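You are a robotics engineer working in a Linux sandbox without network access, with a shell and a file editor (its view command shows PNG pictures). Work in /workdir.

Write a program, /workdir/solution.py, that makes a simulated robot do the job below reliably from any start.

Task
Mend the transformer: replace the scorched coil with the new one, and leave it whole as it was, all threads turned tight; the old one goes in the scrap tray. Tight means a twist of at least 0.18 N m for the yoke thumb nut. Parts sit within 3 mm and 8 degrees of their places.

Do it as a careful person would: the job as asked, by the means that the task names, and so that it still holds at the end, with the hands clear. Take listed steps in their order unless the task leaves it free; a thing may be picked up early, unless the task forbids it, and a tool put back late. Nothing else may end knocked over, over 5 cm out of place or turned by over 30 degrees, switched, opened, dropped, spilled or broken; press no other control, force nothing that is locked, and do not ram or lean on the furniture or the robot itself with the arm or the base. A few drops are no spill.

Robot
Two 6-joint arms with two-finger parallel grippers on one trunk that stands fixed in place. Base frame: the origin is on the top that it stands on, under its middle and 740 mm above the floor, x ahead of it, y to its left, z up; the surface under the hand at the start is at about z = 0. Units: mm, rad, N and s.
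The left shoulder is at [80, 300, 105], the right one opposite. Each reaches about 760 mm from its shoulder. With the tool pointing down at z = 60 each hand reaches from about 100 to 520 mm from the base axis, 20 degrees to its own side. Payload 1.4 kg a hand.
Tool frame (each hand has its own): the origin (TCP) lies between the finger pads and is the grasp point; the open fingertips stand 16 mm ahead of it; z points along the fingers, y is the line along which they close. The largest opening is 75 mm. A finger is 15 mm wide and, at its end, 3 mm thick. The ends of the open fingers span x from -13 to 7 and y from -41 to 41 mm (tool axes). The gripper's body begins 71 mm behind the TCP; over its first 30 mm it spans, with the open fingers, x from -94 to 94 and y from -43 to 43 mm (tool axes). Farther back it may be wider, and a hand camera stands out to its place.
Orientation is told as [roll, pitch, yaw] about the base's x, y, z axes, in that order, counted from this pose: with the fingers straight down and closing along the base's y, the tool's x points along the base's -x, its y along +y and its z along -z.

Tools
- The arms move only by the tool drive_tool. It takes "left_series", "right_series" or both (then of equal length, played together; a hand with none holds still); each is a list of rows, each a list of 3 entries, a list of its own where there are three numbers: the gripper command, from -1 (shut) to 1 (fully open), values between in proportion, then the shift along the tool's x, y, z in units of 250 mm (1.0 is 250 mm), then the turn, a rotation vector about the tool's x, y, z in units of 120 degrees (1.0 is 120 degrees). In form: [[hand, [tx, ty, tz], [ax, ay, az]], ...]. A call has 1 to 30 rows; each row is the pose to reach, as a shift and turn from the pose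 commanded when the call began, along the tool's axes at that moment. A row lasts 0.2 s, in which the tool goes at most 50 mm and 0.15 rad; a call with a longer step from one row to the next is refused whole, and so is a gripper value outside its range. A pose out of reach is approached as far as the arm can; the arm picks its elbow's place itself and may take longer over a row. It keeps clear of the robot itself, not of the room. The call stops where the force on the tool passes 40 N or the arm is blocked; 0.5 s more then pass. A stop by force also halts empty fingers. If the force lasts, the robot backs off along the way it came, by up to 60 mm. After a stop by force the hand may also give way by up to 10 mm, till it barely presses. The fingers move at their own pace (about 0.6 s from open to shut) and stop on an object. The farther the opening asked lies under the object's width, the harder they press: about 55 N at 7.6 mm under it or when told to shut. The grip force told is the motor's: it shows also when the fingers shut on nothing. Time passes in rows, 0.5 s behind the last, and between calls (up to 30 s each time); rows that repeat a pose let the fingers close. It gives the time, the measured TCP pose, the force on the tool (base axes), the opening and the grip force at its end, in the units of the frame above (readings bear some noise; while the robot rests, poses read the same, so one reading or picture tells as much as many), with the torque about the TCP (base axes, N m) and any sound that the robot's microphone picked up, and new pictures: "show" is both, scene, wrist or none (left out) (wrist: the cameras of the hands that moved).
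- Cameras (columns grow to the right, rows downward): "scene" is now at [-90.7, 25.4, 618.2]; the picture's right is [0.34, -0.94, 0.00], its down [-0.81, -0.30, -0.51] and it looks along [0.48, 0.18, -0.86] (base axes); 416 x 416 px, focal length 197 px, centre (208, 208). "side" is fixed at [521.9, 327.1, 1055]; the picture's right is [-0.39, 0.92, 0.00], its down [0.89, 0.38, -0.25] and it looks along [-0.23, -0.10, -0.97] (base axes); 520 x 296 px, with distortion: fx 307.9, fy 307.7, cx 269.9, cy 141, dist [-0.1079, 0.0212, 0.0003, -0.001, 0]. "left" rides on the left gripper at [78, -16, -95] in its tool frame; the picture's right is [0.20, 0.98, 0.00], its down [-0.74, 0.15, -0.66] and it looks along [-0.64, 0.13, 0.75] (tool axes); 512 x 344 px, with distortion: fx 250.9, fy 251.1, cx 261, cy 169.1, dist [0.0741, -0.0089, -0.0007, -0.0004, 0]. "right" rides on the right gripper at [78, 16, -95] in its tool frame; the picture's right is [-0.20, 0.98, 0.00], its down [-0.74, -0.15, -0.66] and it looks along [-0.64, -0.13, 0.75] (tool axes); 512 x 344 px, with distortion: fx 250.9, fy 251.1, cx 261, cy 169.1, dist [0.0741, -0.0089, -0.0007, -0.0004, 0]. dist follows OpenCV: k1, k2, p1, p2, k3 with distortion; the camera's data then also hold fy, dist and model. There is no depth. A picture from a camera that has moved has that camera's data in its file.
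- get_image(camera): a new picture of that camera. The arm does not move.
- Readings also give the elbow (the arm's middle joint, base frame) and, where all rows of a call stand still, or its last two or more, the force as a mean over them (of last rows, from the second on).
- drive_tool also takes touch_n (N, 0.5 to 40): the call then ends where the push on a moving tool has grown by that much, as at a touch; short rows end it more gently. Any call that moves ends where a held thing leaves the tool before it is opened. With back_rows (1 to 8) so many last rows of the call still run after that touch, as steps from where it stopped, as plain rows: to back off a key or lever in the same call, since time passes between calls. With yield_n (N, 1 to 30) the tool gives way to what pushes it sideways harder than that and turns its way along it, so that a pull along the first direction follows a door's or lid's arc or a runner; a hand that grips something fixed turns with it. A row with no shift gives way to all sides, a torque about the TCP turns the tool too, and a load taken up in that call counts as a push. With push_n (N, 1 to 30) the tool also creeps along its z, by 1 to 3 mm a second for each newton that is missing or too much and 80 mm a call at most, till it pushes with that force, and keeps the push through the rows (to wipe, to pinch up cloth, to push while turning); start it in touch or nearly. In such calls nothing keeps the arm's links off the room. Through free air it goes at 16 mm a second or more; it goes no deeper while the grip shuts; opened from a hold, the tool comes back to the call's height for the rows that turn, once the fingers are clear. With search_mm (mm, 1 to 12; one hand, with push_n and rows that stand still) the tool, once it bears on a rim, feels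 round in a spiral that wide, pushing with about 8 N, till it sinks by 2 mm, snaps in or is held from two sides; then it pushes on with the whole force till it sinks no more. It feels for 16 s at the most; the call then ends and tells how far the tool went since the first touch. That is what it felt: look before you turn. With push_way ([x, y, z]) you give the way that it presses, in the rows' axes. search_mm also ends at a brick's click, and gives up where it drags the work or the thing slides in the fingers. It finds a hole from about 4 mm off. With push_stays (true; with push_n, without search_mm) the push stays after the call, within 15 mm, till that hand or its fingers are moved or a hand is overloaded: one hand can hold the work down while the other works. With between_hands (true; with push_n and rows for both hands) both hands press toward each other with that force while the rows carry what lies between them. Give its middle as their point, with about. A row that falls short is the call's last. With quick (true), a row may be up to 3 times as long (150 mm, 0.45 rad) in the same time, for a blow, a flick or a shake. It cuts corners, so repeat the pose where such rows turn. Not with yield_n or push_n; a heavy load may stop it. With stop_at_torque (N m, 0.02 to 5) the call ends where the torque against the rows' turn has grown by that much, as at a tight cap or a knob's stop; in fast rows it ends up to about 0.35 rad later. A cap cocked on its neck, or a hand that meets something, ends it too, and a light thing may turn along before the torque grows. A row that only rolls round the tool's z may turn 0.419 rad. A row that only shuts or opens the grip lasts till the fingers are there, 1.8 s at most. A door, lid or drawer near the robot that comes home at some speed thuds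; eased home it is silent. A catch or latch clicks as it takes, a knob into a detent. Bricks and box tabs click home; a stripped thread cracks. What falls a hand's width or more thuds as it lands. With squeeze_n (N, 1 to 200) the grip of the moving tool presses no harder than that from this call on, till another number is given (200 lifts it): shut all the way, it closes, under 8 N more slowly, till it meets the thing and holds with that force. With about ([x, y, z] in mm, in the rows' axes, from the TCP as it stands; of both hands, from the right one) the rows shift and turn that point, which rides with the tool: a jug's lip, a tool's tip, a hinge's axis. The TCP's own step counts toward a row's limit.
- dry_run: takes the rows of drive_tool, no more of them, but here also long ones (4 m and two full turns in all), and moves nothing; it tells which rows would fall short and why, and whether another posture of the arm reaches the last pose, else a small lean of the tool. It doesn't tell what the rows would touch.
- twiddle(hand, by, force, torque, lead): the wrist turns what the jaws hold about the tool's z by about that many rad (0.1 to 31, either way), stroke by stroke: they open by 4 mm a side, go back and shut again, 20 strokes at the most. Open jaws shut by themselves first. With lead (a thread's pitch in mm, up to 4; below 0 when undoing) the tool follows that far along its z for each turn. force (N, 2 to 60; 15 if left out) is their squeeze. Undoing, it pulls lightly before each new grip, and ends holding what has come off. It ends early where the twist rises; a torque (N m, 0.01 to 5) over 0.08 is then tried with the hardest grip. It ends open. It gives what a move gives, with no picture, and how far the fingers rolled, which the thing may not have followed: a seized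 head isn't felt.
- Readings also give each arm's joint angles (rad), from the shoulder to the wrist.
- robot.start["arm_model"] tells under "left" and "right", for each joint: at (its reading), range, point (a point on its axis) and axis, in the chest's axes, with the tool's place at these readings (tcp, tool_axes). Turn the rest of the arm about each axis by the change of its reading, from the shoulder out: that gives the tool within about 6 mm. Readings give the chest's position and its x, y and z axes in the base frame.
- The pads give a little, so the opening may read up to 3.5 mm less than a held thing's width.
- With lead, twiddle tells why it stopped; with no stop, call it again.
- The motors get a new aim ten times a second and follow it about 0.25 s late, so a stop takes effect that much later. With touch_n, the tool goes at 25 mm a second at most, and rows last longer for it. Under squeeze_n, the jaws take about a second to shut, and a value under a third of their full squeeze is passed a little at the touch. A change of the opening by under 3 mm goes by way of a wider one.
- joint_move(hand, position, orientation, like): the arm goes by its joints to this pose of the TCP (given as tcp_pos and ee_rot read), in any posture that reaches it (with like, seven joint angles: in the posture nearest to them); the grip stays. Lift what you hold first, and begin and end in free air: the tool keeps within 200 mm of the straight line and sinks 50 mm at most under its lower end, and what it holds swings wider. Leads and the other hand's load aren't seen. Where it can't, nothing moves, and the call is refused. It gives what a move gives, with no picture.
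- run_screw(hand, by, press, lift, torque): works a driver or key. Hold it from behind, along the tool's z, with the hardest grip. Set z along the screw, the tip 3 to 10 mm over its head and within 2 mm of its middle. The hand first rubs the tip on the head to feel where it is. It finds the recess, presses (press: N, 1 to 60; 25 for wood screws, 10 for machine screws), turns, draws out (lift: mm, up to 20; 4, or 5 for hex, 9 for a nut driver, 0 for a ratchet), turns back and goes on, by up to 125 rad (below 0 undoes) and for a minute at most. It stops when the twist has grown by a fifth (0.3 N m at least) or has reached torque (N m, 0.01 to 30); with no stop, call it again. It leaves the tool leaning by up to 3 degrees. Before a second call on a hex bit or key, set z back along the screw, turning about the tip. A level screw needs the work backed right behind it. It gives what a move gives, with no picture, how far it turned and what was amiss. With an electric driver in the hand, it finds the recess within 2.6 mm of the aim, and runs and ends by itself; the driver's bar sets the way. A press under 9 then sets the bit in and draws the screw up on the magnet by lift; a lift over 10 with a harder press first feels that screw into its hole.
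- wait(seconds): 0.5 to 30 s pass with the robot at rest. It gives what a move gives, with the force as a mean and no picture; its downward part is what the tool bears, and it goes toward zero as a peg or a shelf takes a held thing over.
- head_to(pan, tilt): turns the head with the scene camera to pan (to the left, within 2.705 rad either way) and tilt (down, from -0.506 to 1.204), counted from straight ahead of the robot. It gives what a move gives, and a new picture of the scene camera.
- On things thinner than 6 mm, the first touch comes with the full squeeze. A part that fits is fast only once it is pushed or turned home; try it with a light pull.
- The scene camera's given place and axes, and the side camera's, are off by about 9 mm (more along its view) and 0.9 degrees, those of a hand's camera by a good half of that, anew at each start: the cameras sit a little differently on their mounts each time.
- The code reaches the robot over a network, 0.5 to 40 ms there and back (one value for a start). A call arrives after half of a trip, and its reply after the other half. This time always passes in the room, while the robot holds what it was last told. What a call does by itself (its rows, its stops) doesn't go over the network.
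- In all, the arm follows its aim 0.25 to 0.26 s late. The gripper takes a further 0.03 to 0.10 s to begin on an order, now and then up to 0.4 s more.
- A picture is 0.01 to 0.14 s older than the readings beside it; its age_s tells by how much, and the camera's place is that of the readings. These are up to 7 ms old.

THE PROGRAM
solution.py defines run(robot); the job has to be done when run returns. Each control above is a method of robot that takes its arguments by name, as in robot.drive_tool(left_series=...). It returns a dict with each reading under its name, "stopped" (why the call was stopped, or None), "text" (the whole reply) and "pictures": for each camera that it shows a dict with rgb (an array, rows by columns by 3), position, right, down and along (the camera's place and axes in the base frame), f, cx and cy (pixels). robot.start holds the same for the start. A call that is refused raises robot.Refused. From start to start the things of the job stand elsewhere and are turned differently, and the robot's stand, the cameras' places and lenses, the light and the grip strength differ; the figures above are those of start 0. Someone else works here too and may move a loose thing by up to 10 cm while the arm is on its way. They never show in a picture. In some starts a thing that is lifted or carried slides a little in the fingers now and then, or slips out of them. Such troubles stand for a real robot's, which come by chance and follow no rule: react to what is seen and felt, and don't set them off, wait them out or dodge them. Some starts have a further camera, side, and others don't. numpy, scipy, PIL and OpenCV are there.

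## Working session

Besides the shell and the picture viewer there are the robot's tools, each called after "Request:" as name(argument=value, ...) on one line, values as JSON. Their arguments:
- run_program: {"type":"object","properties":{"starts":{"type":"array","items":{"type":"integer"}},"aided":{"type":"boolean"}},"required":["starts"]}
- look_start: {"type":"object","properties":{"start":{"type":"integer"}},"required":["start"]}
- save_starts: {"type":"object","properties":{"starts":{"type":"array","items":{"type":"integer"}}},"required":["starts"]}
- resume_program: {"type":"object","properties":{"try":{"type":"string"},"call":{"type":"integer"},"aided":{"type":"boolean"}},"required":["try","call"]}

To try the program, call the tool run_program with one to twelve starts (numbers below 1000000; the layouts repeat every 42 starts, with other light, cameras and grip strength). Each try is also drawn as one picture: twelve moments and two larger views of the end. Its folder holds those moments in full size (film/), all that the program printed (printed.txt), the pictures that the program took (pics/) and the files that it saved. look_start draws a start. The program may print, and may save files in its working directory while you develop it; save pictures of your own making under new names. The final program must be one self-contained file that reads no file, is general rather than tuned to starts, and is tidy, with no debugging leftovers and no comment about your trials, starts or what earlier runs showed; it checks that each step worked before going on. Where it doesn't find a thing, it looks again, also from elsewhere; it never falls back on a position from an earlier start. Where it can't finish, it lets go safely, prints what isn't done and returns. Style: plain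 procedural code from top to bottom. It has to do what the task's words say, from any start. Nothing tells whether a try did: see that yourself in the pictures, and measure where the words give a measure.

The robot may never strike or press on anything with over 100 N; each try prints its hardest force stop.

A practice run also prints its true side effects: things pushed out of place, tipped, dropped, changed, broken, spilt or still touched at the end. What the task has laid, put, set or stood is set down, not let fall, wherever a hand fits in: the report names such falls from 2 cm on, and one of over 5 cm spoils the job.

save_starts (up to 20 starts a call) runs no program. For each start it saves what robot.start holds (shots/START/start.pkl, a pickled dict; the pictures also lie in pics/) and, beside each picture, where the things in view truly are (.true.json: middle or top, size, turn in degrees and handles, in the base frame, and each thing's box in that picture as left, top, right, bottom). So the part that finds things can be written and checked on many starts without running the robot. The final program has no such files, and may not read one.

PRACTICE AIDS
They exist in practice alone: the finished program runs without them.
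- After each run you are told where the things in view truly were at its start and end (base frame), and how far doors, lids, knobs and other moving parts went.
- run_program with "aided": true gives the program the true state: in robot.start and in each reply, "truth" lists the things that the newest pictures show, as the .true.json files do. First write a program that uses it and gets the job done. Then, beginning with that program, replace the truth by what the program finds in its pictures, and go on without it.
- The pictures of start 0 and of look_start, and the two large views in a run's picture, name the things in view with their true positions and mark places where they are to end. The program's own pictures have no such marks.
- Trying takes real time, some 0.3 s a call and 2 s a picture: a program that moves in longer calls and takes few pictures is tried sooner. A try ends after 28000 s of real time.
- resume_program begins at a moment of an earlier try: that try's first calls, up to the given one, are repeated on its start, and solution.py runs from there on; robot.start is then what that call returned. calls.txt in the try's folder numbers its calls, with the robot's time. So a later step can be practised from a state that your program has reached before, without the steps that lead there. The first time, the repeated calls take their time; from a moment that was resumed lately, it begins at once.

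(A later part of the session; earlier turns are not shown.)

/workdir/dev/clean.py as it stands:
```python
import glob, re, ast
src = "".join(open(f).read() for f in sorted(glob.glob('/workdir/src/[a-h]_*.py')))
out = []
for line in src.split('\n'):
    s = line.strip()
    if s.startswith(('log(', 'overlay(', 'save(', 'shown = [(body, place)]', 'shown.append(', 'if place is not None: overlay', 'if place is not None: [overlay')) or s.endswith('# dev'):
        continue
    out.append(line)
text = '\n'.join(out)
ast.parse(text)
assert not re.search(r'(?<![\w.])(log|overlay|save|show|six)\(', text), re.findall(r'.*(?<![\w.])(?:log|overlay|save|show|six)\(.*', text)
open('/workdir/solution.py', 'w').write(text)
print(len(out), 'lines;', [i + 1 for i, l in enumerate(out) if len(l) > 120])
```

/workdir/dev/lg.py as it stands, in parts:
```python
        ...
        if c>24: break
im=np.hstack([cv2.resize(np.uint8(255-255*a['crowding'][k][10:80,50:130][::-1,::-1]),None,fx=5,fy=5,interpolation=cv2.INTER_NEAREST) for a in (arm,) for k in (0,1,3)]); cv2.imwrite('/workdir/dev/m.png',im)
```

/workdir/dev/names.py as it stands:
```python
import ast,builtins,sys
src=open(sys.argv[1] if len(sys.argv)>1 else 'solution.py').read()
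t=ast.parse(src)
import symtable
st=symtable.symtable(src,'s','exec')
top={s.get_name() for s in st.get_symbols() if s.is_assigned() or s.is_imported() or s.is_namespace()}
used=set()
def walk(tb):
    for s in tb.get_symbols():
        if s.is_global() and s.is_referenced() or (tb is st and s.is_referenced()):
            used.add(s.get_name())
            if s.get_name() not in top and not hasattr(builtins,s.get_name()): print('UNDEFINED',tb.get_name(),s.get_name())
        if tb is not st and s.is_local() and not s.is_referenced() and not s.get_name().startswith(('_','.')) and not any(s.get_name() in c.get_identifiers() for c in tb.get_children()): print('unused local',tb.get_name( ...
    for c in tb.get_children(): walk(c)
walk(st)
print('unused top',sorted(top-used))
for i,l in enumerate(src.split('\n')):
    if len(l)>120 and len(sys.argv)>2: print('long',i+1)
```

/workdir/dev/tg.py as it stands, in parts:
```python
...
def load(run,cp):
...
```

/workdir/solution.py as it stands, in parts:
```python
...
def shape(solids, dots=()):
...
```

```bash
cd /workdir && cp -r src src_v10 && python3 dev/clean.py && python3 dev/names.py | grep -v "unused local"; cp solution.py old/clean_v10.py; diff old/clean_v9.py solution.py
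```

```text
1993 lines; []
unused top ['run']
1486c1486,1488
<                 cost = (crowding(arm, hand).sum() + 2 * crowding(user, feet).sum() + later + 0.15 * abs(yaw)
---
>                 crowded = crowding(arm, hand)
>                 cost = (crowded.sum() + 12 * max(0, crowded.max() - 0.3)
>                         + 2 * crowding(user, feet).sum() + later + 0.15 * abs(yaw)
```

Request:
run_program(starts=[525,567,442,444,445,446,447,448,449,450,451,452])

```text
start 525: the program ran to its end; ended at 979 s after 466 calls; force stops 0; side effects: none; picture: runs/055_start525/film.png
truly, at the start (base frame, mm): transformer core middle [263.0, 160.0, 57.0], turned -91.0 degrees; red transformer coil middle [264.0, 199.0, 55.0], turned -91.0 degrees; new coil middle [17.0, -113.0, 22.0], turned -16.0 degrees; core yoke middle [263.0, 160.0, 91.0], turned -91.0 degrees; yoke thumb nut middle [264.0, 248.0, 111.0], turned -91.0 degrees; yoke thumb nut middle [262.0, 72.0, 111.0], turned -91.0 degrees; scorched coil middle [263.0, 121.0, 55.0], turned -91.0 degrees; scrap tray top [377.0, 351.0, 4.0], turned -140.0 degrees; scrap tray middle [377.0, 351.0, 20.0], turned -140.0 degrees; leaflet middle [426.0, -32.0, 133.0], turned -138.0 degrees; marker pen middle [120.0, -417.0, 9.0], turned -155.0 degrees
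truly, at the end (base frame, mm): transformer core middle [263.0, 160.0, 57.0], turned -91.0 degrees; red transformer coil middle [264.0, 199.0, 55.0], turned -91.0 degrees; new coil middle [263.0, 120.0, 55.0], turned 179.0 degrees; core yoke middle [264.0, 160.0, 91.0], turned -91.0 degrees; yoke thumb nut middle [264.0, 248.0, 111.0], turned 44.0 degrees; yoke thumb nut middle [262.0, 72.0, 111.0], turned 70.0 degrees; scorched coil middle [366.0, 354.0, 26.0], turned 70.0 degrees; scrap tray top [377.0, 351.0, 4.0], turned -140.0 degrees; marker pen middle [120.0, -417.0, 9.0], turned -155.0 degrees; scrap tray middle [377.0, 351.0, 20.0], turned -140.0 degrees; leaflet middle [428.0, -39.0, 133.0], turned -136.0 degrees
Setback: the yoke has been moved.
The transformer is mended.

start 567: the program ran to its end; ended at 959 s after 439 calls; force stops 0; side effects: none; picture: runs/055_start567/film.png
truly, at the start (base frame, mm): transformer core middle [263.0, 160.0, 57.0], turned -91.0 degrees; red transformer coil middle [264.0, 199.0, 55.0], turned -91.0 degrees; new coil middle [17.0, -113.0, 22.0], turned -16.0 degrees; core yoke middle [263.0, 160.0, 91.0], turned -91.0 degrees; yoke thumb nut middle [264.0, 248.0, 111.0], turned -91.0 degrees; yoke thumb nut middle [262.0, 72.0, 111.0], turned -91.0 degrees; scorched coil middle [263.0, 121.0, 55.0], turned -91.0 degrees; scrap tray top [377.0, 351.0, 4.0], turned -140.0 degrees; scrap tray middle [377.0, 351.0, 20.0], turned -140.0 degrees; leaflet middle [426.0, -32.0, 133.0], turned -138.0 degrees
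truly, at the end (base frame, mm): transformer core middle [263.0, 160.0, 57.0], turned -91.0 degrees; red transformer coil middle [264.0, 199.0, 55.0], turned -91.0 degrees; new coil middle [263.0, 120.0, 55.0], turned 89.0 degrees; core yoke middle [263.0, 159.0, 91.0], turned -91.0 degrees; yoke thumb nut middle [264.0, 248.0, 111.0], turned 41.0 degrees; yoke thumb nut middle [262.0, 72.0, 111.0], turned 73.0 degrees; scorched coil middle [364.0, 353.0, 26.0], turned 100.0 degrees; scrap tray top [377.0, 351.0, 4.0], turned -140.0 degrees; marker pen middle [120.0, -417.0, 9.0], turned -155.0 degrees; scrap tray middle [377.0, 351.0, 20.0], turned -140.0 degrees; leaflet middle [426.0, -32.0, 133.0], turned -138.0 degrees
The transformer is mended.

start 442: the program ran to its end; ended at 891 s after 409 calls; force stops 0; side effects: none; picture: runs/055_start442/film.png
truly, at the start (base frame, mm): transformer core middle [258.0, 275.0, 57.0], turned -78.0 degrees; red transformer coil middle [250.0, 313.0, 55.0], turned -78.0 degrees; new coil middle [266.0, 93.0, 22.0], turned -46.0 degrees; core yoke middle [258.0, 275.0, 91.0], turned -78.0 degrees; yoke thumb nut middle [240.0, 361.0, 111.0], turned -78.0 degrees; yoke thumb nut middle [276.0, 189.0, 111.0], turned -78.0 degrees; scorched coil middle [266.0, 237.0, 55.0], turned -78.0 degrees; scrap tray top [197.0, 583.0, 4.0], turned -115.0 degrees; marker pen middle [480.0, -210.0, 9.0], turned -110.0 degrees; leaflet middle [480.0, 258.0, 133.0], turned -91.0 degrees; scrap tray middle [197.0, 583.0, 20.0], turned -115.0 degrees
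truly, at the end (base frame, mm): transformer core middle [258.0, 275.0, 57.0], turned -78.0 degrees; red transformer coil middle [250.0, 313.0, 55.0], turned -78.0 degrees; new coil middle [266.0, 237.0, 55.0], turned 12.0 degrees; core yoke middle [257.0, 276.0, 91.0], turned -79.0 degrees; yoke thumb nut middle [240.0, 361.0, 111.0], turned 138.0 degrees; yoke thumb nut middle [276.0, 189.0, 111.0], turned -126.0 degrees; scorched coil middle [188.0, 574.0, 26.0], turned -176.0 degrees; scrap tray top [197.0, 583.0, 4.0], turned -115.0 degrees; marker pen middle [480.0, -210.0, 9.0], turned -110.0 degrees; leaflet middle [480.0, 258.0, 133.0], turned -91.0 degrees; scrap tray middle [197.0, 583.0, 20.0], turned -115.0 degrees
Setback: the new coil isn't where it was.
The transformer is mended.

start 444: the program ran to its end; ended at 773 s after 375 calls; force stops 0; side effects: none; picture: runs/055_start444/film.png
truly, at the start (base frame, mm): transformer core middle [340.0, 172.0, 57.0], turned -169.0 degrees; red transformer coil middle [379.0, 180.0, 55.0], turned -169.0 degrees; new coil middle [139.0, 31.0, 22.0], turned 178.0 degrees; core yoke middle [340.0, 172.0, 91.0], turned -169.0 degrees; yoke thumb nut middle [427.0, 190.0, 111.0], turned -169.0 degrees; yoke thumb nut middle [254.0, 154.0, 111.0], turned -169.0 degrees; scorched coil middle [302.0, 164.0, 55.0], turned -169.0 degrees; scrap tray top [463.0, 378.0, 4.0], turned -125.0 degrees; scrap tray middle [463.0, 378.0, 20.0], turned -125.0 degrees; marker pen middle [191.0, -417.0, 9.0], turned -155.0 degrees; leaflet middle [491.0, -104.0, 133.0], turned -133.0 degrees
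truly, at the end (base frame, mm): transformer core middle [340.0, 172.0, 57.0], turned -168.0 degrees; red transformer coil middle [379.0, 180.0, 55.0], turned -168.0 degrees; new coil middle [303.0, 164.0, 55.0], turned -79.0 degrees; core yoke middle [341.0, 171.0, 91.0], turned -169.0 degrees; yoke thumb nut middle [427.0, 190.0, 111.0], turned -22.0 degrees; yoke thumb nut middle [254.0, 154.0, 111.0], turned -155.0 degrees; scorched coil middle [456.0, 376.0, 26.0], turned -95.0 degrees; marker pen middle [191.0, -417.0, 9.0], turned -155.0 degrees; leaflet middle [491.0, -104.0, 133.0], turned -133.0 degrees; scrap tray middle [463.0, 378.0, 20.0], turned -125.0 degrees
The transformer is mended.

start 445: the program ran to its end; ended at 1012 s after 449 calls; force stops 0; side effects: none; picture: runs/055_start445/film.png
truly, at the start (base frame, mm): transformer core middle [230.0, 100.0, 57.0], turned -178.0 degrees; red transformer coil middle [269.0, 101.0, 55.0], turned -178.0 degrees; new coil middle [132.0, -124.0, 22.0], turned 168.0 degrees; core yoke middle [230.0, 100.0, 91.0], turned -178.0 degrees; yoke thumb nut middle [318.0, 103.0, 111.0], turned -178.0 degrees; yoke thumb nut middle [142.0, 97.0, 111.0], turned -178.0 degrees; scorched coil middle [191.0, 99.0, 55.0], turned -178.0 degrees; scrap tray top [453.0, 328.0, 4.0], turned -171.0 degrees; scrap tray middle [453.0, 328.0, 20.0], turned -171.0 degrees; marker pen middle [191.0, -417.0, 9.0], turned -155.0 degrees; leaflet middle [533.0, -12.0, 133.0], turned -129.0 degrees
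truly, at the end (base frame, mm): transformer core middle [230.0, 100.0, 57.0], turned -178.0 degrees; red transformer coil middle [269.0, 101.0, 55.0], turned -178.0 degrees; new coil middle [191.0, 98.0, 55.0], turned -178.0 degrees; core yoke middle [231.0, 99.0, 91.0], turned -178.0 degrees; yoke thumb nut middle [318.0, 103.0, 111.0], turned -102.0 degrees; yoke thumb nut middle [142.0, 97.0, 111.0], turned -145.0 degrees; scorched coil middle [443.0, 328.0, 26.0], turned -142.0 degrees; scrap tray top [453.0, 328.0, 4.0], turned -171.0 degrees; marker pen middle [191.0, -417.0, 9.0], turned -155.0 degrees; scrap tray middle [453.0, 328.0, 20.0], turned -171.0 degrees
Setback: the first nut slipped out of the fingers.
The transformer is mended.

start 446: the program ran to its end; ended at 880 s after 414 calls; force stops 0; side effects: none; picture: runs/055_start446/film.png
truly, at the start (base frame, mm): transformer core middle [303.0, 176.0, 57.0], turned -152.0 degrees; red transformer coil middle [337.0, 194.0, 55.0], turned -152.0 degrees; new coil middle [215.0, -44.0, 22.0], turned 20.0 degrees; core yoke middle [303.0, 176.0, 91.0], turned -152.0 degrees; yoke thumb nut middle [380.0, 217.0, 111.0], turned -152.0 degrees; yoke thumb nut middle [225.0, 135.0, 111.0], turned -152.0 degrees; scorched coil middle [268.0, 157.0, 55.0], turned -152.0 degrees; scrap tray top [555.0, 248.0, 4.0], turned -146.0 degrees; scrap tray middle [555.0, 248.0, 20.0], turned -146.0 degrees; marker pen middle [191.0, -417.0, 9.0], turned -155.0 degrees; leaflet middle [568.0, -38.0, 133.0], turned -136.0 degrees
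truly, at the end (base frame, mm): transformer core middle [303.0, 176.0, 57.0], turned -152.0 degrees; red transformer coil middle [337.0, 194.0, 55.0], turned -152.0 degrees; new coil middle [269.0, 157.0, 55.0], turned -152.0 degrees; core yoke middle [303.0, 176.0, 91.0], turned -152.0 degrees; yoke thumb nut middle [380.0, 217.0, 111.0], turned -55.0 degrees; yoke thumb nut middle [225.0, 135.0, 111.0], turned -169.0 degrees; scorched coil middle [541.0, 246.0, 26.0], turned -146.0 degrees; scrap tray top [555.0, 248.0, 4.0], turned -146.0 degrees; marker pen middle [191.0, -417.0, 9.0], turned -155.0 degrees; leaflet middle [568.0, -38.0, 133.0], turned -136.0 degrees; scrap tray middle [555.0, 248.0, 20.0], turned -146.0 degrees
Setback: the first nut slipped out of the fingers.
The transformer is mended.

start 447: the program ran to its end; ended at 802 s after 382 calls; force stops 0; side effects: none; picture: runs/055_start447/film.png
truly, at the start (base frame, mm): transformer core middle [249.0, 170.0, 57.0], turned -116.0 degrees; red transformer coil middle [266.0, 205.0, 55.0], turned -116.0 degrees; new coil middle [121.0, -60.0, 22.0], turned 106.0 degrees; core yoke middle [249.0, 170.0, 91.0], turned -116.0 degrees; yoke thumb nut middle [287.0, 249.0, 111.0], turned -116.0 degrees; yoke thumb nut middle [211.0, 91.0, 111.0], turned -116.0 degrees; scorched coil middle [232.0, 135.0, 55.0], turned -116.0 degrees; scrap tray top [451.0, 371.0, 4.0], turned -123.0 degrees; scrap tray middle [451.0, 371.0, 20.0], turned -123.0 degrees; leaflet middle [421.0, -7.0, 133.0], turned -129.0 degrees; marker pen middle [120.0, -417.0, 9.0], turned -155.0 degrees
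truly, at the end (base frame, mm): transformer core middle [249.0, 170.0, 57.0], turned -116.0 degrees; red transformer coil middle [266.0, 205.0, 55.0], turned -116.0 degrees; new coil middle [232.0, 135.0, 55.0], turned -116.0 degrees; core yoke middle [249.0, 171.0, 91.0], turned -116.0 degrees; yoke thumb nut middle [287.0, 250.0, 111.0], turned -83.0 degrees; yoke thumb nut middle [211.0, 91.0, 112.0], turned -103.0 degrees; scorched coil middle [444.0, 368.0, 26.0], turned -93.0 degrees; scrap tray top [451.0, 371.0, 4.0], turned -123.0 degrees; leaflet middle [421.0, -7.0, 133.0], turned -129.0 degrees; marker pen middle [120.0, -417.0, 9.0], turned -155.0 degrees; scrap tray middle [451.0, 371.0, 20.0], turned -123.0 degrees
The transformer is mended.

start 448: the program ran to its end; ended at 799 s after 373 calls; force stops 0; side effects: none; picture: runs/055_start448/film.png
truly, at the start (base frame, mm): transformer core middle [311.0, 199.0, 57.0], turned -172.0 degrees; red transformer coil middle [350.0, 204.0, 55.0], turned -172.0 degrees; new coil middle [151.0, 61.0, 22.0], turned 30.0 degrees; core yoke middle [311.0, 199.0, 91.0], turned -172.0 degrees; yoke thumb nut middle [399.0, 211.0, 111.0], turned -172.0 degrees; yoke thumb nut middle [224.0, 187.0, 111.0], turned -172.0 degrees; scorched coil middle [273.0, 194.0, 55.0], turned -172.0 degrees; scrap tray top [559.0, 349.0, 4.0], turned -140.0 degrees; scrap tray middle [559.0, 349.0, 20.0], turned -140.0 degrees; leaflet middle [486.0, -17.0, 133.0], turned -127.0 degrees; marker pen middle [156.0, -382.0, 9.0], turned -155.0 degrees
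truly, at the end (base frame, mm): transformer core middle [311.0, 199.0, 57.0], turned -172.0 degrees; red transformer coil middle [350.0, 204.0, 55.0], turned -172.0 degrees; new coil middle [273.0, 194.0, 55.0], turned 98.0 degrees; core yoke middle [312.0, 199.0, 91.0], turned -173.0 degrees; yoke thumb nut middle [399.0, 211.0, 111.0], turned -70.0 degrees; yoke thumb nut middle [224.0, 187.0, 111.0], turned 164.0 degrees; scorched coil middle [551.0, 351.0, 26.0], turned 70.0 degrees; scrap tray top [559.0, 350.0, 4.0], turned -141.0 degrees; marker pen middle [156.0, -382.0, 9.0], turned -155.0 degrees; leaflet middle [486.0, -17.0, 133.0], turned -127.0 degrees; scrap tray middle [559.0, 350.0, 20.0], turned -141.0 degrees
The transformer is mended.

start 449: the program ran to its end; ended at 837 s after 417 calls; force stops 0; side effects: none; picture: runs/055_start449/film.png
truly, at the start (base frame, mm): transformer core middle [268.0, 158.0, 57.0], turned -44.0 degrees; red transformer coil middle [240.0, 185.0, 55.0], turned -44.0 degrees; new coil middle [334.0, -170.0, 22.0], turned 16.0 degrees; core yoke middle [268.0, 158.0, 91.0], turned -44.0 degrees; yoke thumb nut middle [205.0, 219.0, 111.0], turned -44.0 degrees; yoke thumb nut middle [331.0, 96.0, 111.0], turned -44.0 degrees; scorched coil middle [296.0, 131.0, 55.0], turned -44.0 degrees; scrap tray top [310.0, 469.0, 4.0], turned -119.0 degrees; leaflet middle [560.0, 174.0, 133.0], turned -94.0 degrees; marker pen middle [580.0, -310.0, 9.0], turned -110.0 degrees; scrap tray middle [310.0, 469.0, 20.0], turned -119.0 degrees
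truly, at the end (base frame, mm): transformer core middle [268.0, 158.0, 57.0], turned -44.0 degrees; red transformer coil middle [240.0, 185.0, 55.0], turned -44.0 degrees; new coil middle [296.0, 131.0, 55.0], turned 136.0 degrees; core yoke middle [268.0, 157.0, 91.0], turned -44.0 degrees; yoke thumb nut middle [205.0, 219.0, 111.0], turned 54.0 degrees; yoke thumb nut middle [331.0, 96.0, 111.0], turned -32.0 degrees; scorched coil middle [302.0, 461.0, 26.0], turned 60.0 degrees; scrap tray top [310.0, 469.0, 4.0], turned -119.0 degrees; scrap tray middle [310.0, 469.0, 20.0], turned -119.0 degrees; leaflet middle [560.0, 174.0, 133.0], turned -94.0 degrees; marker pen middle [580.0, -310.0, 9.0], turned -110.0 degrees
The transformer is mended.

start 450: the program ran to its end; ended at 805 s after 382 calls; force stops 0; side effects: none; picture: runs/055_start450/film.png
truly, at the start (base frame, mm): transformer core middle [237.0, 129.0, 57.0], turned -148.0 degrees; red transformer coil middle [270.0, 150.0, 55.0], turned -148.0 degrees; new coil middle [226.0, -64.0, 22.0], turned -147.0 degrees; core yoke middle [237.0, 129.0, 91.0], turned -148.0 degrees; yoke thumb nut middle [311.0, 176.0, 111.0], turned -148.0 degrees; yoke thumb nut middle [162.0, 82.0, 111.0], turned -148.0 degrees; scorched coil middle [203.0, 108.0, 55.0], turned -148.0 degrees; scrap tray top [457.0, 285.0, 4.0], turned -158.0 degrees; scrap tray middle [457.0, 285.0, 20.0], turned -158.0 degrees; marker pen middle [191.0, -417.0, 9.0], turned -155.0 degrees; leaflet middle [457.0, -57.0, 133.0], turned -131.0 degrees
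truly, at the end (base frame, mm): transformer core middle [236.0, 129.0, 57.0], turned -148.0 degrees; red transformer coil middle [269.0, 150.0, 55.0], turned -148.0 degrees; new coil middle [204.0, 109.0, 55.0], turned 32.0 degrees; core yoke middle [237.0, 130.0, 91.0], turned -148.0 degrees; yoke thumb nut middle [311.0, 176.0, 111.0], turned -21.0 degrees; yoke thumb nut middle [162.0, 82.0, 111.0], turned -133.0 degrees; scorched coil middle [448.0, 284.0, 26.0], turned -159.0 degrees; scrap tray middle [457.0, 285.0, 20.0], turned -158.0 degrees; marker pen middle [191.0, -417.0, 9.0], turned -155.0 degrees; leaflet middle [457.0, -57.0, 133.0], turned -131.0 degrees
The transformer is mended.

start 451: the program ran to its end; ended at 818 s after 391 calls; force stops 0; side effects: none; picture: runs/055_start451/film.png
truly, at the start (base frame, mm): transformer core middle [340.0, 188.0, 57.0], turned -78.0 degrees; red transformer coil middle [332.0, 227.0, 55.0], turned -78.0 degrees; new coil middle [248.0, 68.0, 22.0], turned -112.0 degrees; core yoke middle [340.0, 188.0, 91.0], turned -78.0 degrees; yoke thumb nut middle [322.0, 274.0, 111.0], turned -78.0 degrees; yoke thumb nut middle [358.0, 102.0, 111.0], turned -78.0 degrees; scorched coil middle [348.0, 151.0, 55.0], turned -78.0 degrees; scrap tray top [591.0, 225.0, 4.0], turned -141.0 degrees; scrap tray middle [591.0, 225.0, 20.0], turned -141.0 degrees; marker pen middle [191.0, -417.0, 9.0], turned -155.0 degrees; leaflet middle [405.0, -94.0, 138.0], turned -109.0 degrees
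truly, at the end (base frame, mm): transformer core middle [340.0, 188.0, 57.0], turned -78.0 degrees; red transformer coil middle [331.0, 227.0, 55.0], turned -78.0 degrees; new coil middle [348.0, 149.0, 55.0], turned 102.0 degrees; core yoke middle [339.0, 188.0, 91.0], turned -78.0 degrees; yoke thumb nut middle [322.0, 274.0, 111.0], turned -13.0 degrees; yoke thumb nut middle [358.0, 102.0, 111.0], turned 18.0 degrees; scorched coil middle [583.0, 226.0, 26.0], turned -21.0 degrees; scrap tray top [591.0, 225.0, 4.0], turned -141.0 degrees; marker pen middle [191.0, -417.0, 9.0], turned -155.0 degrees; leaflet middle [405.0, -94.0, 138.0], turned -109.0 degrees; scrap tray middle [591.0, 225.0, 20.0], turned -141.0 degrees
The transformer is mended.

start 452: the program ran to its end; ended at 844 s after 411 calls; force stops 0; side effects: none; picture: runs/055_start452/film.png
truly, at the start (base frame, mm): transformer core middle [279.0, 75.0, 57.0], turned -126.0 degrees; red transformer coil middle [301.0, 107.0, 55.0], turned -126.0 degrees; new coil middle [164.0, -100.0, 22.0], turned 51.0 degrees; core yoke middle [279.0, 75.0, 91.0], turned -126.0 degrees; yoke thumb nut middle [330.0, 146.0, 111.0], turned -126.0 degrees; yoke thumb nut middle [227.0, 4.0, 111.0], turned -126.0 degrees; scorched coil middle [256.0, 43.0, 55.0], turned -126.0 degrees; scrap tray top [451.0, 263.0, 4.0], turned -180.0 degrees; scrap tray middle [451.0, 263.0, 20.0], turned -180.0 degrees; leaflet middle [595.0, 22.0, 133.0], turned -143.0 degrees
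truly, at the end (base frame, mm): transformer core middle [279.0, 75.0, 57.0], turned -126.0 degrees; red transformer coil middle [301.0, 107.0, 55.0], turned -126.0 degrees; new coil middle [256.0, 44.0, 55.0], turned -126.0 degrees; core yoke middle [278.0, 75.0, 91.0], turned -126.0 degrees; yoke thumb nut middle [330.0, 146.0, 111.0], turned 75.0 degrees; yoke thumb nut middle [227.0, 4.0, 111.0], turned -154.0 degrees; scorched coil middle [444.0, 267.0, 26.0], turned -119.0 degrees; scrap tray top [451.0, 263.0, 4.0], turned -180.0 degrees; marker pen middle [191.0, -417.0, 9.0], turned -155.0 degrees; scrap tray middle [451.0, 263.0, 20.0], turned -180.0 degrees
Setback: the second nut slipped out of the fingers.
Setback: the left arm was stopped: it can't get there.
The transformer is mended.
```

Request:
run_program(starts=[453,454,455,456,457,458,459,460,461,467,476,481])

```text
start 453: the program ran to its end; ended at 904 s after 408 calls; force stops 0; side effects: none; picture: runs/056_start453/film.png
truly, at the start (base frame, mm): transformer core middle [206.0, 139.0, 57.0], turned -134.0 degrees; red transformer coil middle [233.0, 167.0, 55.0], turned -134.0 degrees; new coil middle [255.0, -1.0, 22.0], turned 70.0 degrees; core yoke middle [206.0, 139.0, 91.0], turned -134.0 degrees; yoke thumb nut middle [267.0, 203.0, 111.0], turned -134.0 degrees; yoke thumb nut middle [145.0, 76.0, 111.0], turned -134.0 degrees; scorched coil middle [179.0, 111.0, 55.0], turned -134.0 degrees; scrap tray top [457.0, 339.0, 4.0], turned -112.0 degrees; scrap tray middle [457.0, 339.0, 20.0], turned -112.0 degrees; leaflet middle [453.0, -25.0, 133.0], turned -138.0 degrees; marker pen middle [120.0, -417.0, 9.0], turned -155.0 degrees
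truly, at the end (base frame, mm): transformer core middle [205.0, 140.0, 57.0], turned -134.0 degrees; red transformer coil middle [232.0, 168.0, 55.0], turned -134.0 degrees; new coil middle [179.0, 111.0, 55.0], turned 46.0 degrees; core yoke middle [205.0, 140.0, 91.0], turned -134.0 degrees; yoke thumb nut middle [266.0, 203.0, 111.0], turned -125.0 degrees; yoke thumb nut middle [145.0, 76.0, 111.0], turned -64.0 degrees; scorched coil middle [447.0, 337.0, 26.0], turned 68.0 degrees; scrap tray top [457.0, 339.0, 4.0], turned -112.0 degrees; scrap tray middle [457.0, 339.0, 20.0], turned -112.0 degrees; leaflet middle [453.0, -25.0, 133.0], turned -138.0 degrees; marker pen middle [120.0, -417.0, 9.0], turned -155.0 degrees
Setback: the second nut isn't where it was.
The transformer is mended.

start 454: the program ran to its end; ended at 811 s after 381 calls; force stops 0; side effects: none; picture: runs/056_start454/film.png
truly, at the start (base frame, mm): transformer core middle [180.0, 106.0, 57.0], turned -148.0 degrees; red transformer coil middle [212.0, 127.0, 55.0], turned -148.0 degrees; new coil middle [226.0, -45.0, 22.0], turned 145.0 degrees; core yoke middle [180.0, 106.0, 91.0], turned -148.0 degrees; yoke thumb nut middle [254.0, 153.0, 111.0], turned -148.0 degrees; yoke thumb nut middle [105.0, 59.0, 111.0], turned -148.0 degrees; scorched coil middle [147.0, 85.0, 55.0], turned -148.0 degrees; scrap tray top [441.0, 380.0, 4.0], turned -104.0 degrees; scrap tray middle [441.0, 380.0, 20.0], turned -104.0 degrees; leaflet middle [444.0, -66.0, 133.0], turned -133.0 degrees; marker pen middle [156.0, -382.0, 9.0], turned -155.0 degrees
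truly, at the end (base frame, mm): transformer core middle [179.0, 106.0, 57.0], turned -148.0 degrees; red transformer coil middle [212.0, 127.0, 55.0], turned -148.0 degrees; new coil middle [146.0, 85.0, 55.0], turned -58.0 degrees; core yoke middle [180.0, 107.0, 91.0], turned -147.0 degrees; yoke thumb nut middle [254.0, 153.0, 111.0], turned -40.0 degrees; yoke thumb nut middle [105.0, 59.0, 111.0], turned -79.0 degrees; scorched coil middle [433.0, 385.0, 26.0], turned 77.0 degrees; scrap tray top [441.0, 380.0, 4.0], turned -104.0 degrees; scrap tray middle [441.0, 380.0, 20.0], turned -104.0 degrees; leaflet middle [444.0, -66.0, 133.0], turned -133.0 degrees; marker pen middle [156.0, -382.0, 9.0], turned -155.0 degrees
The transformer is mended.

start 455: the program ran to its end; ended at 891 s after 409 calls; force stops 0; side effects: none; picture: runs/056_start455/film.png
truly, at the start (base frame, mm): transformer core middle [276.0, 183.0, 57.0], turned -109.0 degrees; red transformer coil middle [288.0, 220.0, 55.0], turned -109.0 degrees; new coil middle [274.0, -41.0, 22.0], turned -144.0 degrees; core yoke middle [276.0, 183.0, 91.0], turned -109.0 degrees; yoke thumb nut middle [304.0, 266.0, 111.0], turned -109.0 degrees; yoke thumb nut middle [247.0, 100.0, 111.0], turned -109.0 degrees; scorched coil middle [263.0, 146.0, 55.0], turned -109.0 degrees; scrap tray top [583.0, 295.0, 4.0], turned -169.0 degrees; scrap tray middle [583.0, 295.0, 20.0], turned -169.0 degrees; marker pen middle [191.0, -417.0, 9.0], turned -155.0 degrees; leaflet middle [510.0, -83.0, 133.0], turned -132.0 degrees
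truly, at the end (base frame, mm): transformer core middle [276.0, 183.0, 57.0], turned -109.0 degrees; red transformer coil middle [288.0, 220.0, 55.0], turned -109.0 degrees; new coil middle [263.0, 146.0, 55.0], turned 71.0 degrees; core yoke middle [275.0, 183.0, 91.0], turned -109.0 degrees; yoke thumb nut middle [304.0, 266.0, 111.0], turned -37.0 degrees; yoke thumb nut middle [247.0, 100.0, 111.0], turned -96.0 degrees; scorched coil middle [575.0, 295.0, 26.0], turned -109.0 degrees; scrap tray top [583.0, 295.0, 4.0], turned -169.0 degrees; marker pen middle [191.0, -417.0, 9.0], turned -155.0 degrees; leaflet middle [510.0, -83.0, 133.0], turned -132.0 degrees; scrap tray middle [583.0, 295.0, 20.0], turned -169.0 degrees
Setback: the yoke slipped out of the fingers.
The transformer is mended.

start 456: the program ran to its end; ended at 912 s after 427 calls; force stops 0; side effects: none; picture: runs/056_start456/film.png
truly, at the start (base frame, mm): transformer core middle [280.0, 154.0, 57.0], turned -140.0 degrees; red transformer coil middle [310.0, 179.0, 55.0], turned -140.0 degrees; new coil middle [300.0, -146.0, 22.0], turned 57.0 degrees; core yoke middle [280.0, 154.0, 91.0], turned -140.0 degrees; yoke thumb nut middle [347.0, 211.0, 111.0], turned -140.0 degrees; yoke thumb nut middle [212.0, 98.0, 111.0], turned -140.0 degrees; scorched coil middle [250.0, 129.0, 55.0], turned -140.0 degrees; scrap tray top [485.0, 372.0, 4.0], turned -132.0 degrees; scrap tray middle [485.0, 372.0, 20.0], turned -132.0 degrees; leaflet middle [542.0, 43.0, 133.0], turned -143.0 degrees; marker pen middle [191.0, -417.0, 9.0], turned -155.0 degrees
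truly, at the end (base frame, mm): transformer core middle [280.0, 154.0, 57.0], turned -140.0 degrees; red transformer coil middle [309.0, 180.0, 55.0], turned -140.0 degrees; new coil middle [250.0, 130.0, 55.0], turned -50.0 degrees; core yoke middle [279.0, 155.0, 91.0], turned -140.0 degrees; yoke thumb nut middle [347.0, 211.0, 111.0], turned -12.0 degrees; yoke thumb nut middle [212.0, 98.0, 111.0], turned -164.0 degrees; scorched coil middle [475.0, 371.0, 26.0], turned 47.0 degrees; marker pen middle [191.0, -417.0, 9.0], turned -155.0 degrees; scrap tray middle [485.0, 372.0, 20.0], turned -132.0 degrees; leaflet middle [542.0, 43.0, 133.0], turned -143.0 degrees
Setback: the tray isn't where it was.
The transformer is mended.

start 457: the program ran to its end; ended at 810 s after 386 calls; force stops 0; side effects: none; picture: runs/056_start457/film.png
truly, at the start (base frame, mm): transformer core middle [272.0, 243.0, 57.0], turned -97.0 degrees; red transformer coil middle [276.0, 282.0, 55.0], turned -97.0 degrees; new coil middle [369.0, 105.0, 22.0], turned 75.0 degrees; core yoke middle [272.0, 243.0, 91.0], turned -97.0 degrees; yoke thumb nut middle [282.0, 331.0, 111.0], turned -97.0 degrees; yoke thumb nut middle [261.0, 156.0, 111.0], turned -97.0 degrees; scorched coil middle [267.0, 205.0, 55.0], turned -97.0 degrees; scrap tray top [531.0, 371.0, 4.0], turned -109.0 degrees; scrap tray middle [531.0, 371.0, 20.0], turned -109.0 degrees; leaflet middle [450.0, -72.0, 133.0], turned -136.0 degrees; marker pen middle [156.0, -382.0, 9.0], turned -155.0 degrees
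truly, at the end (base frame, mm): transformer core middle [272.0, 243.0, 57.0], turned -97.0 degrees; red transformer coil middle [276.0, 282.0, 55.0], turned -97.0 degrees; new coil middle [267.0, 205.0, 55.0], turned 83.0 degrees; core yoke middle [271.0, 243.0, 91.0], turned -97.0 degrees; yoke thumb nut middle [282.0, 331.0, 111.0], turned -24.0 degrees; yoke thumb nut middle [261.0, 156.0, 111.0], turned -84.0 degrees; scorched coil middle [525.0, 371.0, 26.0], turned 132.0 degrees; scrap tray top [531.0, 371.0, 4.0], turned -109.0 degrees; leaflet middle [450.0, -72.0, 133.0], turned -136.0 degrees; marker pen middle [156.0, -382.0, 9.0], turned -155.0 degrees; scrap tray middle [531.0, 371.0, 20.0], turned -109.0 degrees
The transformer is mended.

start 458: the program ran to its end; ended at 870 s after 408 calls; force stops 0; side effects: none; picture: runs/056_start458/film.png
truly, at the start (base frame, mm): transformer core middle [336.0, 173.0, 57.0], turned -150.0 degrees; red transformer coil middle [369.0, 192.0, 55.0], turned -150.0 degrees; new coil middle [222.0, -149.0, 22.0], turned -176.0 degrees; core yoke middle [336.0, 173.0, 91.0], turned -150.0 degrees; yoke thumb nut middle [412.0, 217.0, 111.0], turned -150.0 degrees; yoke thumb nut middle [259.0, 129.0, 111.0], turned -150.0 degrees; scorched coil middle [302.0, 154.0, 55.0], turned -150.0 degrees; scrap tray top [538.0, 374.0, 4.0], turned -108.0 degrees; scrap tray middle [538.0, 374.0, 20.0], turned -108.0 degrees; leaflet middle [502.0, -21.0, 133.0], turned -140.0 degrees; marker pen middle [191.0, -417.0, 9.0], turned -155.0 degrees
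truly, at the end (base frame, mm): transformer core middle [336.0, 173.0, 57.0], turned -150.0 degrees; red transformer coil middle [369.0, 192.0, 55.0], turned -150.0 degrees; new coil middle [302.0, 154.0, 55.0], turned -60.0 degrees; core yoke middle [335.0, 173.0, 91.0], turned -150.0 degrees; yoke thumb nut middle [412.0, 217.0, 111.0], turned -52.0 degrees; yoke thumb nut middle [259.0, 129.0, 111.0], turned -176.0 degrees; scorched coil middle [529.0, 376.0, 26.0], turned 72.0 degrees; scrap tray top [538.0, 374.0, 4.0], turned -108.0 degrees; marker pen middle [191.0, -417.0, 9.0], turned -155.0 degrees; scrap tray middle [538.0, 374.0, 20.0], turned -108.0 degrees; leaflet middle [500.0, -20.0, 133.0], turned -140.0 degrees
The transformer is mended.

start 459: the program ran to its end; ended at 792 s after 371 calls; force stops 0; side effects: none; picture: runs/056_start459/film.png
truly, at the start (base frame, mm): transformer core middle [296.0, 202.0, 57.0], turned -161.0 degrees; red transformer coil middle [332.0, 214.0, 55.0], turned -161.0 degrees; new coil middle [400.0, 71.0, 22.0], turned 130.0 degrees; core yoke middle [296.0, 202.0, 91.0], turned -161.0 degrees; yoke thumb nut middle [379.0, 231.0, 111.0], turned -161.0 degrees; yoke thumb nut middle [212.0, 173.0, 111.0], turned -161.0 degrees; scorched coil middle [259.0, 189.0, 55.0], turned -161.0 degrees; scrap tray top [465.0, 362.0, 4.0], turned -134.0 degrees; scrap tray middle [465.0, 362.0, 20.0], turned -134.0 degrees; marker pen middle [191.0, -417.0, 9.0], turned -155.0 degrees; leaflet middle [490.0, -98.0, 133.0], turned -136.0 degrees
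truly, at the end (base frame, mm): transformer core middle [295.0, 202.0, 57.0], turned -161.0 degrees; red transformer coil middle [332.0, 215.0, 55.0], turned -161.0 degrees; new coil middle [259.0, 189.0, 55.0], turned -71.0 degrees; core yoke middle [296.0, 202.0, 91.0], turned -161.0 degrees; yoke thumb nut middle [379.0, 231.0, 111.0], turned -74.0 degrees; yoke thumb nut middle [212.0, 173.0, 111.0], turned -152.0 degrees; scorched coil middle [454.0, 362.0, 26.0], turned 107.0 degrees; scrap tray top [465.0, 362.0, 4.0], turned -134.0 degrees; marker pen middle [191.0, -417.0, 9.0], turned -155.0 degrees; leaflet middle [490.0, -98.0, 133.0], turned -136.0 degrees; scrap tray middle [465.0, 362.0, 20.0], turned -134.0 degrees
The transformer is mended.

start 460: the program ran to its end; ended at 1098 s after 482 calls; force stops 0; side effects: none; picture: runs/056_start460/film.png
truly, at the start (base frame, mm): transformer core middle [333.0, 235.0, 57.0], turned -99.0 degrees; red transformer coil middle [340.0, 273.0, 55.0], turned -99.0 degrees; new coil middle [236.0, 67.0, 22.0], turned -76.0 degrees; core yoke middle [333.0, 235.0, 91.0], turned -99.0 degrees; yoke thumb nut middle [348.0, 322.0, 111.0], turned -99.0 degrees; yoke thumb nut middle [319.0, 148.0, 111.0], turned -99.0 degrees; scorched coil middle [327.0, 196.0, 55.0], turned -99.0 degrees; scrap tray top [369.0, 487.0, 4.0], turned -79.0 degrees; marker pen middle [580.0, -310.0, 9.0], turned -110.0 degrees; scrap tray middle [369.0, 487.0, 20.0], turned -79.0 degrees; leaflet middle [575.0, 23.0, 133.0], turned -92.0 degrees
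truly, at the end (base frame, mm): transformer core middle [333.0, 235.0, 57.0], turned -99.0 degrees; red transformer coil middle [340.0, 273.0, 55.0], turned -99.0 degrees; new coil middle [327.0, 196.0, 55.0], turned -99.0 degrees; core yoke middle [333.0, 236.0, 91.0], turned -100.0 degrees; yoke thumb nut middle [348.0, 322.0, 111.0], turned 5.0 degrees; yoke thumb nut middle [319.0, 148.0, 111.0], turned -162.0 degrees; scorched coil middle [360.0, 486.0, 26.0], turned 101.0 degrees; scrap tray top [369.0, 487.0, 4.0], turned -79.0 degrees; marker pen middle [580.0, -310.0, 9.0], turned -110.0 degrees; scrap tray middle [369.0, 487.0, 20.0], turned -79.0 degrees; leaflet middle [575.0, 23.0, 133.0], turned -92.0 degrees
Setback: the first nut isn't where it was.
Setback: the first nut slipped out of the fingers.
The transformer is mended.

start 461: the program ran to its end; ended at 858 s after 395 calls; force stops 0; side effects: none; picture: runs/056_start461/film.png
truly, at the start (base frame, mm): transformer core middle [152.0, 175.0, 57.0], turned -127.0 degrees; red transformer coil middle [176.0, 206.0, 55.0], turned -127.0 degrees; new coil middle [243.0, 98.0, 22.0], turned -166.0 degrees; core yoke middle [152.0, 175.0, 91.0], turned -127.0 degrees; yoke thumb nut middle [205.0, 245.0, 111.0], turned -127.0 degrees; yoke thumb nut middle [99.0, 105.0, 111.0], turned -127.0 degrees; scorched coil middle [129.0, 144.0, 55.0], turned -127.0 degrees; scrap tray top [484.0, 326.0, 4.0], turned -125.0 degrees; scrap tray middle [484.0, 326.0, 20.0], turned -125.0 degrees; leaflet middle [352.0, -69.0, 133.0], turned -140.0 degrees
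truly, at the end (base frame, mm): transformer core middle [152.0, 175.0, 57.0], turned -127.0 degrees; red transformer coil middle [175.0, 207.0, 55.0], turned -127.0 degrees; new coil middle [129.0, 144.0, 55.0], turned -127.0 degrees; core yoke middle [151.0, 175.0, 91.0], turned -127.0 degrees; yoke thumb nut middle [205.0, 245.0, 111.0], turned -23.0 degrees; yoke thumb nut middle [99.0, 105.0, 111.0], turned -56.0 degrees; scorched coil middle [470.0, 323.0, 26.0], turned 55.0 degrees; scrap tray top [484.0, 326.0, 4.0], turned -125.0 degrees; leaflet middle [352.0, -69.0, 133.0], turned -140.0 degrees; scrap tray middle [484.0, 326.0, 20.0], turned -125.0 degrees
The transformer is mended.

start 467: the program ran to its end; ended at 1004 s after 472 calls; force stops 0; side effects: none; picture: runs/056_start467/film.png
truly, at the start (base frame, mm): transformer core middle [195.0, 100.0, 57.0], turned -67.0 degrees; red transformer coil middle [179.0, 136.0, 55.0], turned -67.0 degrees; new coil middle [329.0, -221.0, 22.0], turned 11.0 degrees; core yoke middle [195.0, 100.0, 91.0], turned -67.0 degrees; yoke thumb nut middle [160.0, 181.0, 111.0], turned -67.0 degrees; yoke thumb nut middle [229.0, 19.0, 111.0], turned -67.0 degrees; scorched coil middle [210.0, 64.0, 55.0], turned -67.0 degrees; scrap tray top [205.0, 375.0, 4.0], turned -83.0 degrees; leaflet middle [506.0, 113.0, 133.0], turned -80.0 degrees; marker pen middle [580.0, -410.0, 9.0], turned -110.0 degrees; scrap tray middle [205.0, 375.0, 20.0], turned -83.0 degrees
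truly, at the end (base frame, mm): transformer core middle [195.0, 100.0, 57.0], turned -67.0 degrees; red transformer coil middle [179.0, 136.0, 55.0], turned -67.0 degrees; new coil middle [210.0, 64.0, 55.0], turned 113.0 degrees; core yoke middle [194.0, 99.0, 91.0], turned -67.0 degrees; yoke thumb nut middle [160.0, 181.0, 111.0], turned -89.0 degrees; yoke thumb nut middle [229.0, 19.0, 111.0], turned 58.0 degrees; scorched coil middle [196.0, 373.0, 26.0], turned -22.0 degrees; scrap tray top [205.0, 375.0, 4.0], turned -83.0 degrees; scrap tray middle [205.0, 375.0, 20.0], turned -83.0 degrees; leaflet middle [506.0, 112.0, 133.0], turned -80.0 degrees; marker pen middle [580.0, -410.0, 9.0], turned -110.0 degrees
Setback: the old coil slipped out of the fingers.
Setback: the yoke slipped out of the fingers.
The transformer is mended.

start 476: the program ran to its end; ended at 1032 s after 488 calls; force stops 0; side effects: none; picture: runs/056_start476/film.png
truly, at the start (base frame, mm): transformer core middle [430.0, 121.0, 57.0], turned -136.0 degrees; red transformer coil middle [458.0, 148.0, 55.0], turned -136.0 degrees; new coil middle [259.0, -93.0, 22.0], turned -171.0 degrees; core yoke middle [430.0, 121.0, 91.0], turned -136.0 degrees; yoke thumb nut middle [493.0, 182.0, 111.0], turned -136.0 degrees; yoke thumb nut middle [367.0, 59.0, 111.0], turned -136.0 degrees; scorched coil middle [402.0, 93.0, 55.0], turned -136.0 degrees; scrap tray top [260.0, 185.0, 4.0], turned -160.0 degrees; scrap tray middle [260.0, 185.0, 20.0], turned -160.0 degrees; marker pen middle [191.0, -417.0, 9.0], turned -155.0 degrees; leaflet middle [494.0, -108.0, 133.0], turned -136.0 degrees
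truly, at the end (base frame, mm): transformer core middle [430.0, 121.0, 57.0], turned -136.0 degrees; red transformer coil middle [458.0, 148.0, 55.0], turned -136.0 degrees; new coil middle [402.0, 93.0, 55.0], turned 134.0 degrees; core yoke middle [431.0, 121.0, 91.0], turned -135.0 degrees; yoke thumb nut middle [493.0, 182.0, 111.0], turned -69.0 degrees; yoke thumb nut middle [367.0, 59.0, 111.0], turned -163.0 degrees; scorched coil middle [250.0, 189.0, 26.0], turned 20.0 degrees; scrap tray top [260.0, 185.0, 4.0], turned -160.0 degrees; marker pen middle [191.0, -417.0, 9.0], turned -155.0 degrees; scrap tray middle [260.0, 185.0, 20.0], turned -160.0 degrees; leaflet middle [494.0, -108.0, 133.0], turned -136.0 degrees
Setback: the yoke has been moved.
Setback: the second nut slipped out of the fingers.
The transformer is mended.

start 481: the program ran to its end; ended at 929 s after 442 calls; force stops 0; side effects: none; picture: runs/056_start481/film.png
truly, at the start (base frame, mm): transformer core middle [321.0, 113.0, 57.0], turned -36.0 degrees; red transformer coil middle [289.0, 136.0, 55.0], turned -36.0 degrees; new coil middle [262.0, -243.0, 22.0], turned 32.0 degrees; core yoke middle [321.0, 113.0, 91.0], turned -36.0 degrees; yoke thumb nut middle [249.0, 165.0, 111.0], turned -36.0 degrees; yoke thumb nut middle [392.0, 62.0, 111.0], turned -36.0 degrees; scorched coil middle [352.0, 91.0, 55.0], turned -36.0 degrees; scrap tray top [266.0, 338.0, 4.0], turned -86.0 degrees; scrap tray middle [266.0, 338.0, 20.0], turned -86.0 degrees; marker pen middle [580.0, -410.0, 9.0], turned -110.0 degrees; leaflet middle [560.0, -4.0, 133.0], turned -89.0 degrees
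truly, at the end (base frame, mm): transformer core middle [321.0, 113.0, 57.0], turned -36.0 degrees; red transformer coil middle [289.0, 136.0, 55.0], turned -36.0 degrees; new coil middle [352.0, 91.0, 55.0], turned -126.0 degrees; core yoke middle [321.0, 113.0, 91.0], turned -35.0 degrees; yoke thumb nut middle [249.0, 165.0, 111.0], turned 117.0 degrees; yoke thumb nut middle [392.0, 62.0, 111.0], turned -8.0 degrees; scorched coil middle [255.0, 336.0, 26.0], turned 94.0 degrees; scrap tray top [266.0, 338.0, 4.0], turned -86.0 degrees; scrap tray middle [266.0, 338.0, 20.0], turned -86.0 degrees; marker pen middle [580.0, -410.0, 9.0], turned -110.0 degrees
Setback: the new coil has been moved.
The transformer is mended.
```

```bash
cd /workdir && md5sum solution.py old/clean_v10.py runs/056_start481/solution.py runs/055_start525/solution.py && grep -n "#" solution.py | cut -c1-170 && grep -nE "open\(|pickle|truth|imwrite|print\(" solution.py; python3 - <<'E'
import cv2,glob,numpy as np,json
ims=[]
for r in ('056_start481','056_start476','056_start460','055_start447'):
    fs=sorted(glob.glob(f'/workdir/runs/{r}/pics/*_left.png'))
    for f in (fs[-1],fs[int(len(fs)*0.55)]):
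        i=cv2.imread(f); i=(255*(i/255.)**0.7).astype(np.uint8); cv2.putText(i,r[4:]+' '+f.split('/')[-1][:3],(5,20),0,0.6,(0,255,255),2); ims.append(i)
ims.append(cv2.resize(cv2.imread(sorted(glob.glob('/workdir/runs/056_start481/film/*'))[-1]),ims[0].shape[1::-1]))
cv2.imwrite('/workdir/dev/m.png',np.vstack([np.hstack(ims[k:k+3]) for k in (0,3,6)]))
import pickle
L=pickle.load(open('/workdir/runs/054_start483/log.pkl','rb'))
print([t for l in L for t in l['r'].get('truth',[]) if t['name']=='new coil'][0])
E
for r in runs/055_* runs/056_*; do echo "$r $(grep -c slipped $r/printed.txt) $(grep -c "moved\|isn't where" $r/printed.txt) $(grep -c stopped $r/printed.txt) $(tail -1 $r/printed.txt)"; done | awk '{s+=$2; t+=($2>0); m+=($3>0); st+=$4; ok+=($NF=="mended.")} END {print NR" tries; slips "s" in "t" tries; re-found in "m"; stops "st"; mended "ok}'; grep -h "TIGHT" runs/051_*/log.txt runs/054_*/log.txt | awk '{print $NF}' | sort -n | sed -n '1p;$p'
```

```text
8b0baa7cd70d2f674b0133cc64264d69  solution.py
8b0baa7cd70d2f674b0133cc64264d69  old/clean_v10.py
8b0baa7cd70d2f674b0133cc64264d69  runs/056_start481/solution.py
8b0baa7cd70d2f674b0133cc64264d69  runs/055_start525/solution.py
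25:# ---------------------------------------------------------------- poses (4 x 4 matrices, mm)
90:# ---------------------------------------------------------------- shapes, built from convex solids
92:# The paints that pictures are sorted into. METAL stands for iron or steel.
154:# Each paint's brightness, redness and blueness relative to the bench: middle and spread.
168:# The transformer's own axes: x along its plate toward the scorched coil, z up from the bench.
171:PITCH, THREAD = 1.0, 6.0  # a nut's rise in one turn, and the rise at which it leaves the thread
172:LEAD, CATCH = PITCH / (2 * np.pi), 1.2  # its rise in one rad, and the turn in which it catches on the thread
174:# A finger from its tip back: z, its near and far x, its inner and outer y beyond half the opening.
248:# paints, mark, spot: the colours by which a thing is spotted, their middle and their rough radius; turns: in how
249:# many positions it looks the same; rests: the rolls about its x at which it may lie after a fall; sway: whether it
250:# is also sought at slants between those; width, grip: what the fingers span, and the height of the grasp point;
251:# middle: the height about which it is gripped when it lies askew; seat: its place on the transformer; entry: how
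252:# far above that it meets the leg or the studs.
349:# ---------------------------------------------------------------- pictures
404:# ---------------------------------------------------------------- fitting a shape's outline to a picture
567:# ---------------------------------------------------------------- the arms
570:TRAIL = np.array([4, 6, 8, 5, 3, 6]) / 1000  # how far friction makes each joint trail its command, rad
573:# The outermost points of the open hand, in tool axes: fingertips, fingers, their bases and the camera.
822:# ---------------------------------------------------------------- keeping clear of the room
925:# ---------------------------------------------------------------- finding things with a hand's camera
927:HAND_DOUBT = np.array([3, 3, 3, 0.012, 0.012, 0.012])  # how far a hand may be from where it is believed to be
1083:        things["transformer"]["missing"] = False  # the part may lie across it and hide it
1094:# ---------------------------------------------------------------- finding a part that may lie anyhow
1213:# ---------------------------------------------------------------- looking round
1364:# ---------------------------------------------------------------- choosing grips and places
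1526:# ---------------------------------------------------------------- turning the nuts
1528:TIGHT, FIRM = 0.36, 0.5  # the twist that a nut needs and the one it is turned to: N m as read, with the friction
1673:# ---------------------------------------------------------------- taking and putting
1821:# ---------------------------------------------------------------- the job
1944:        print(f"Setback: {setback}.")
1992:    print(report)
{'name': 'new coil', 'centre': [17.0, -113.0, 22.0], 'size': [50.0, 50.0, 44.0], 'yaw': -16.0, 'tilt': 0, 'foot_top_z': [0.0, 44.0]}
24 tries; slips 8 in 7 tries; re-found in 7; stops 1; mended 24
0.365
0.6799999999999999
```

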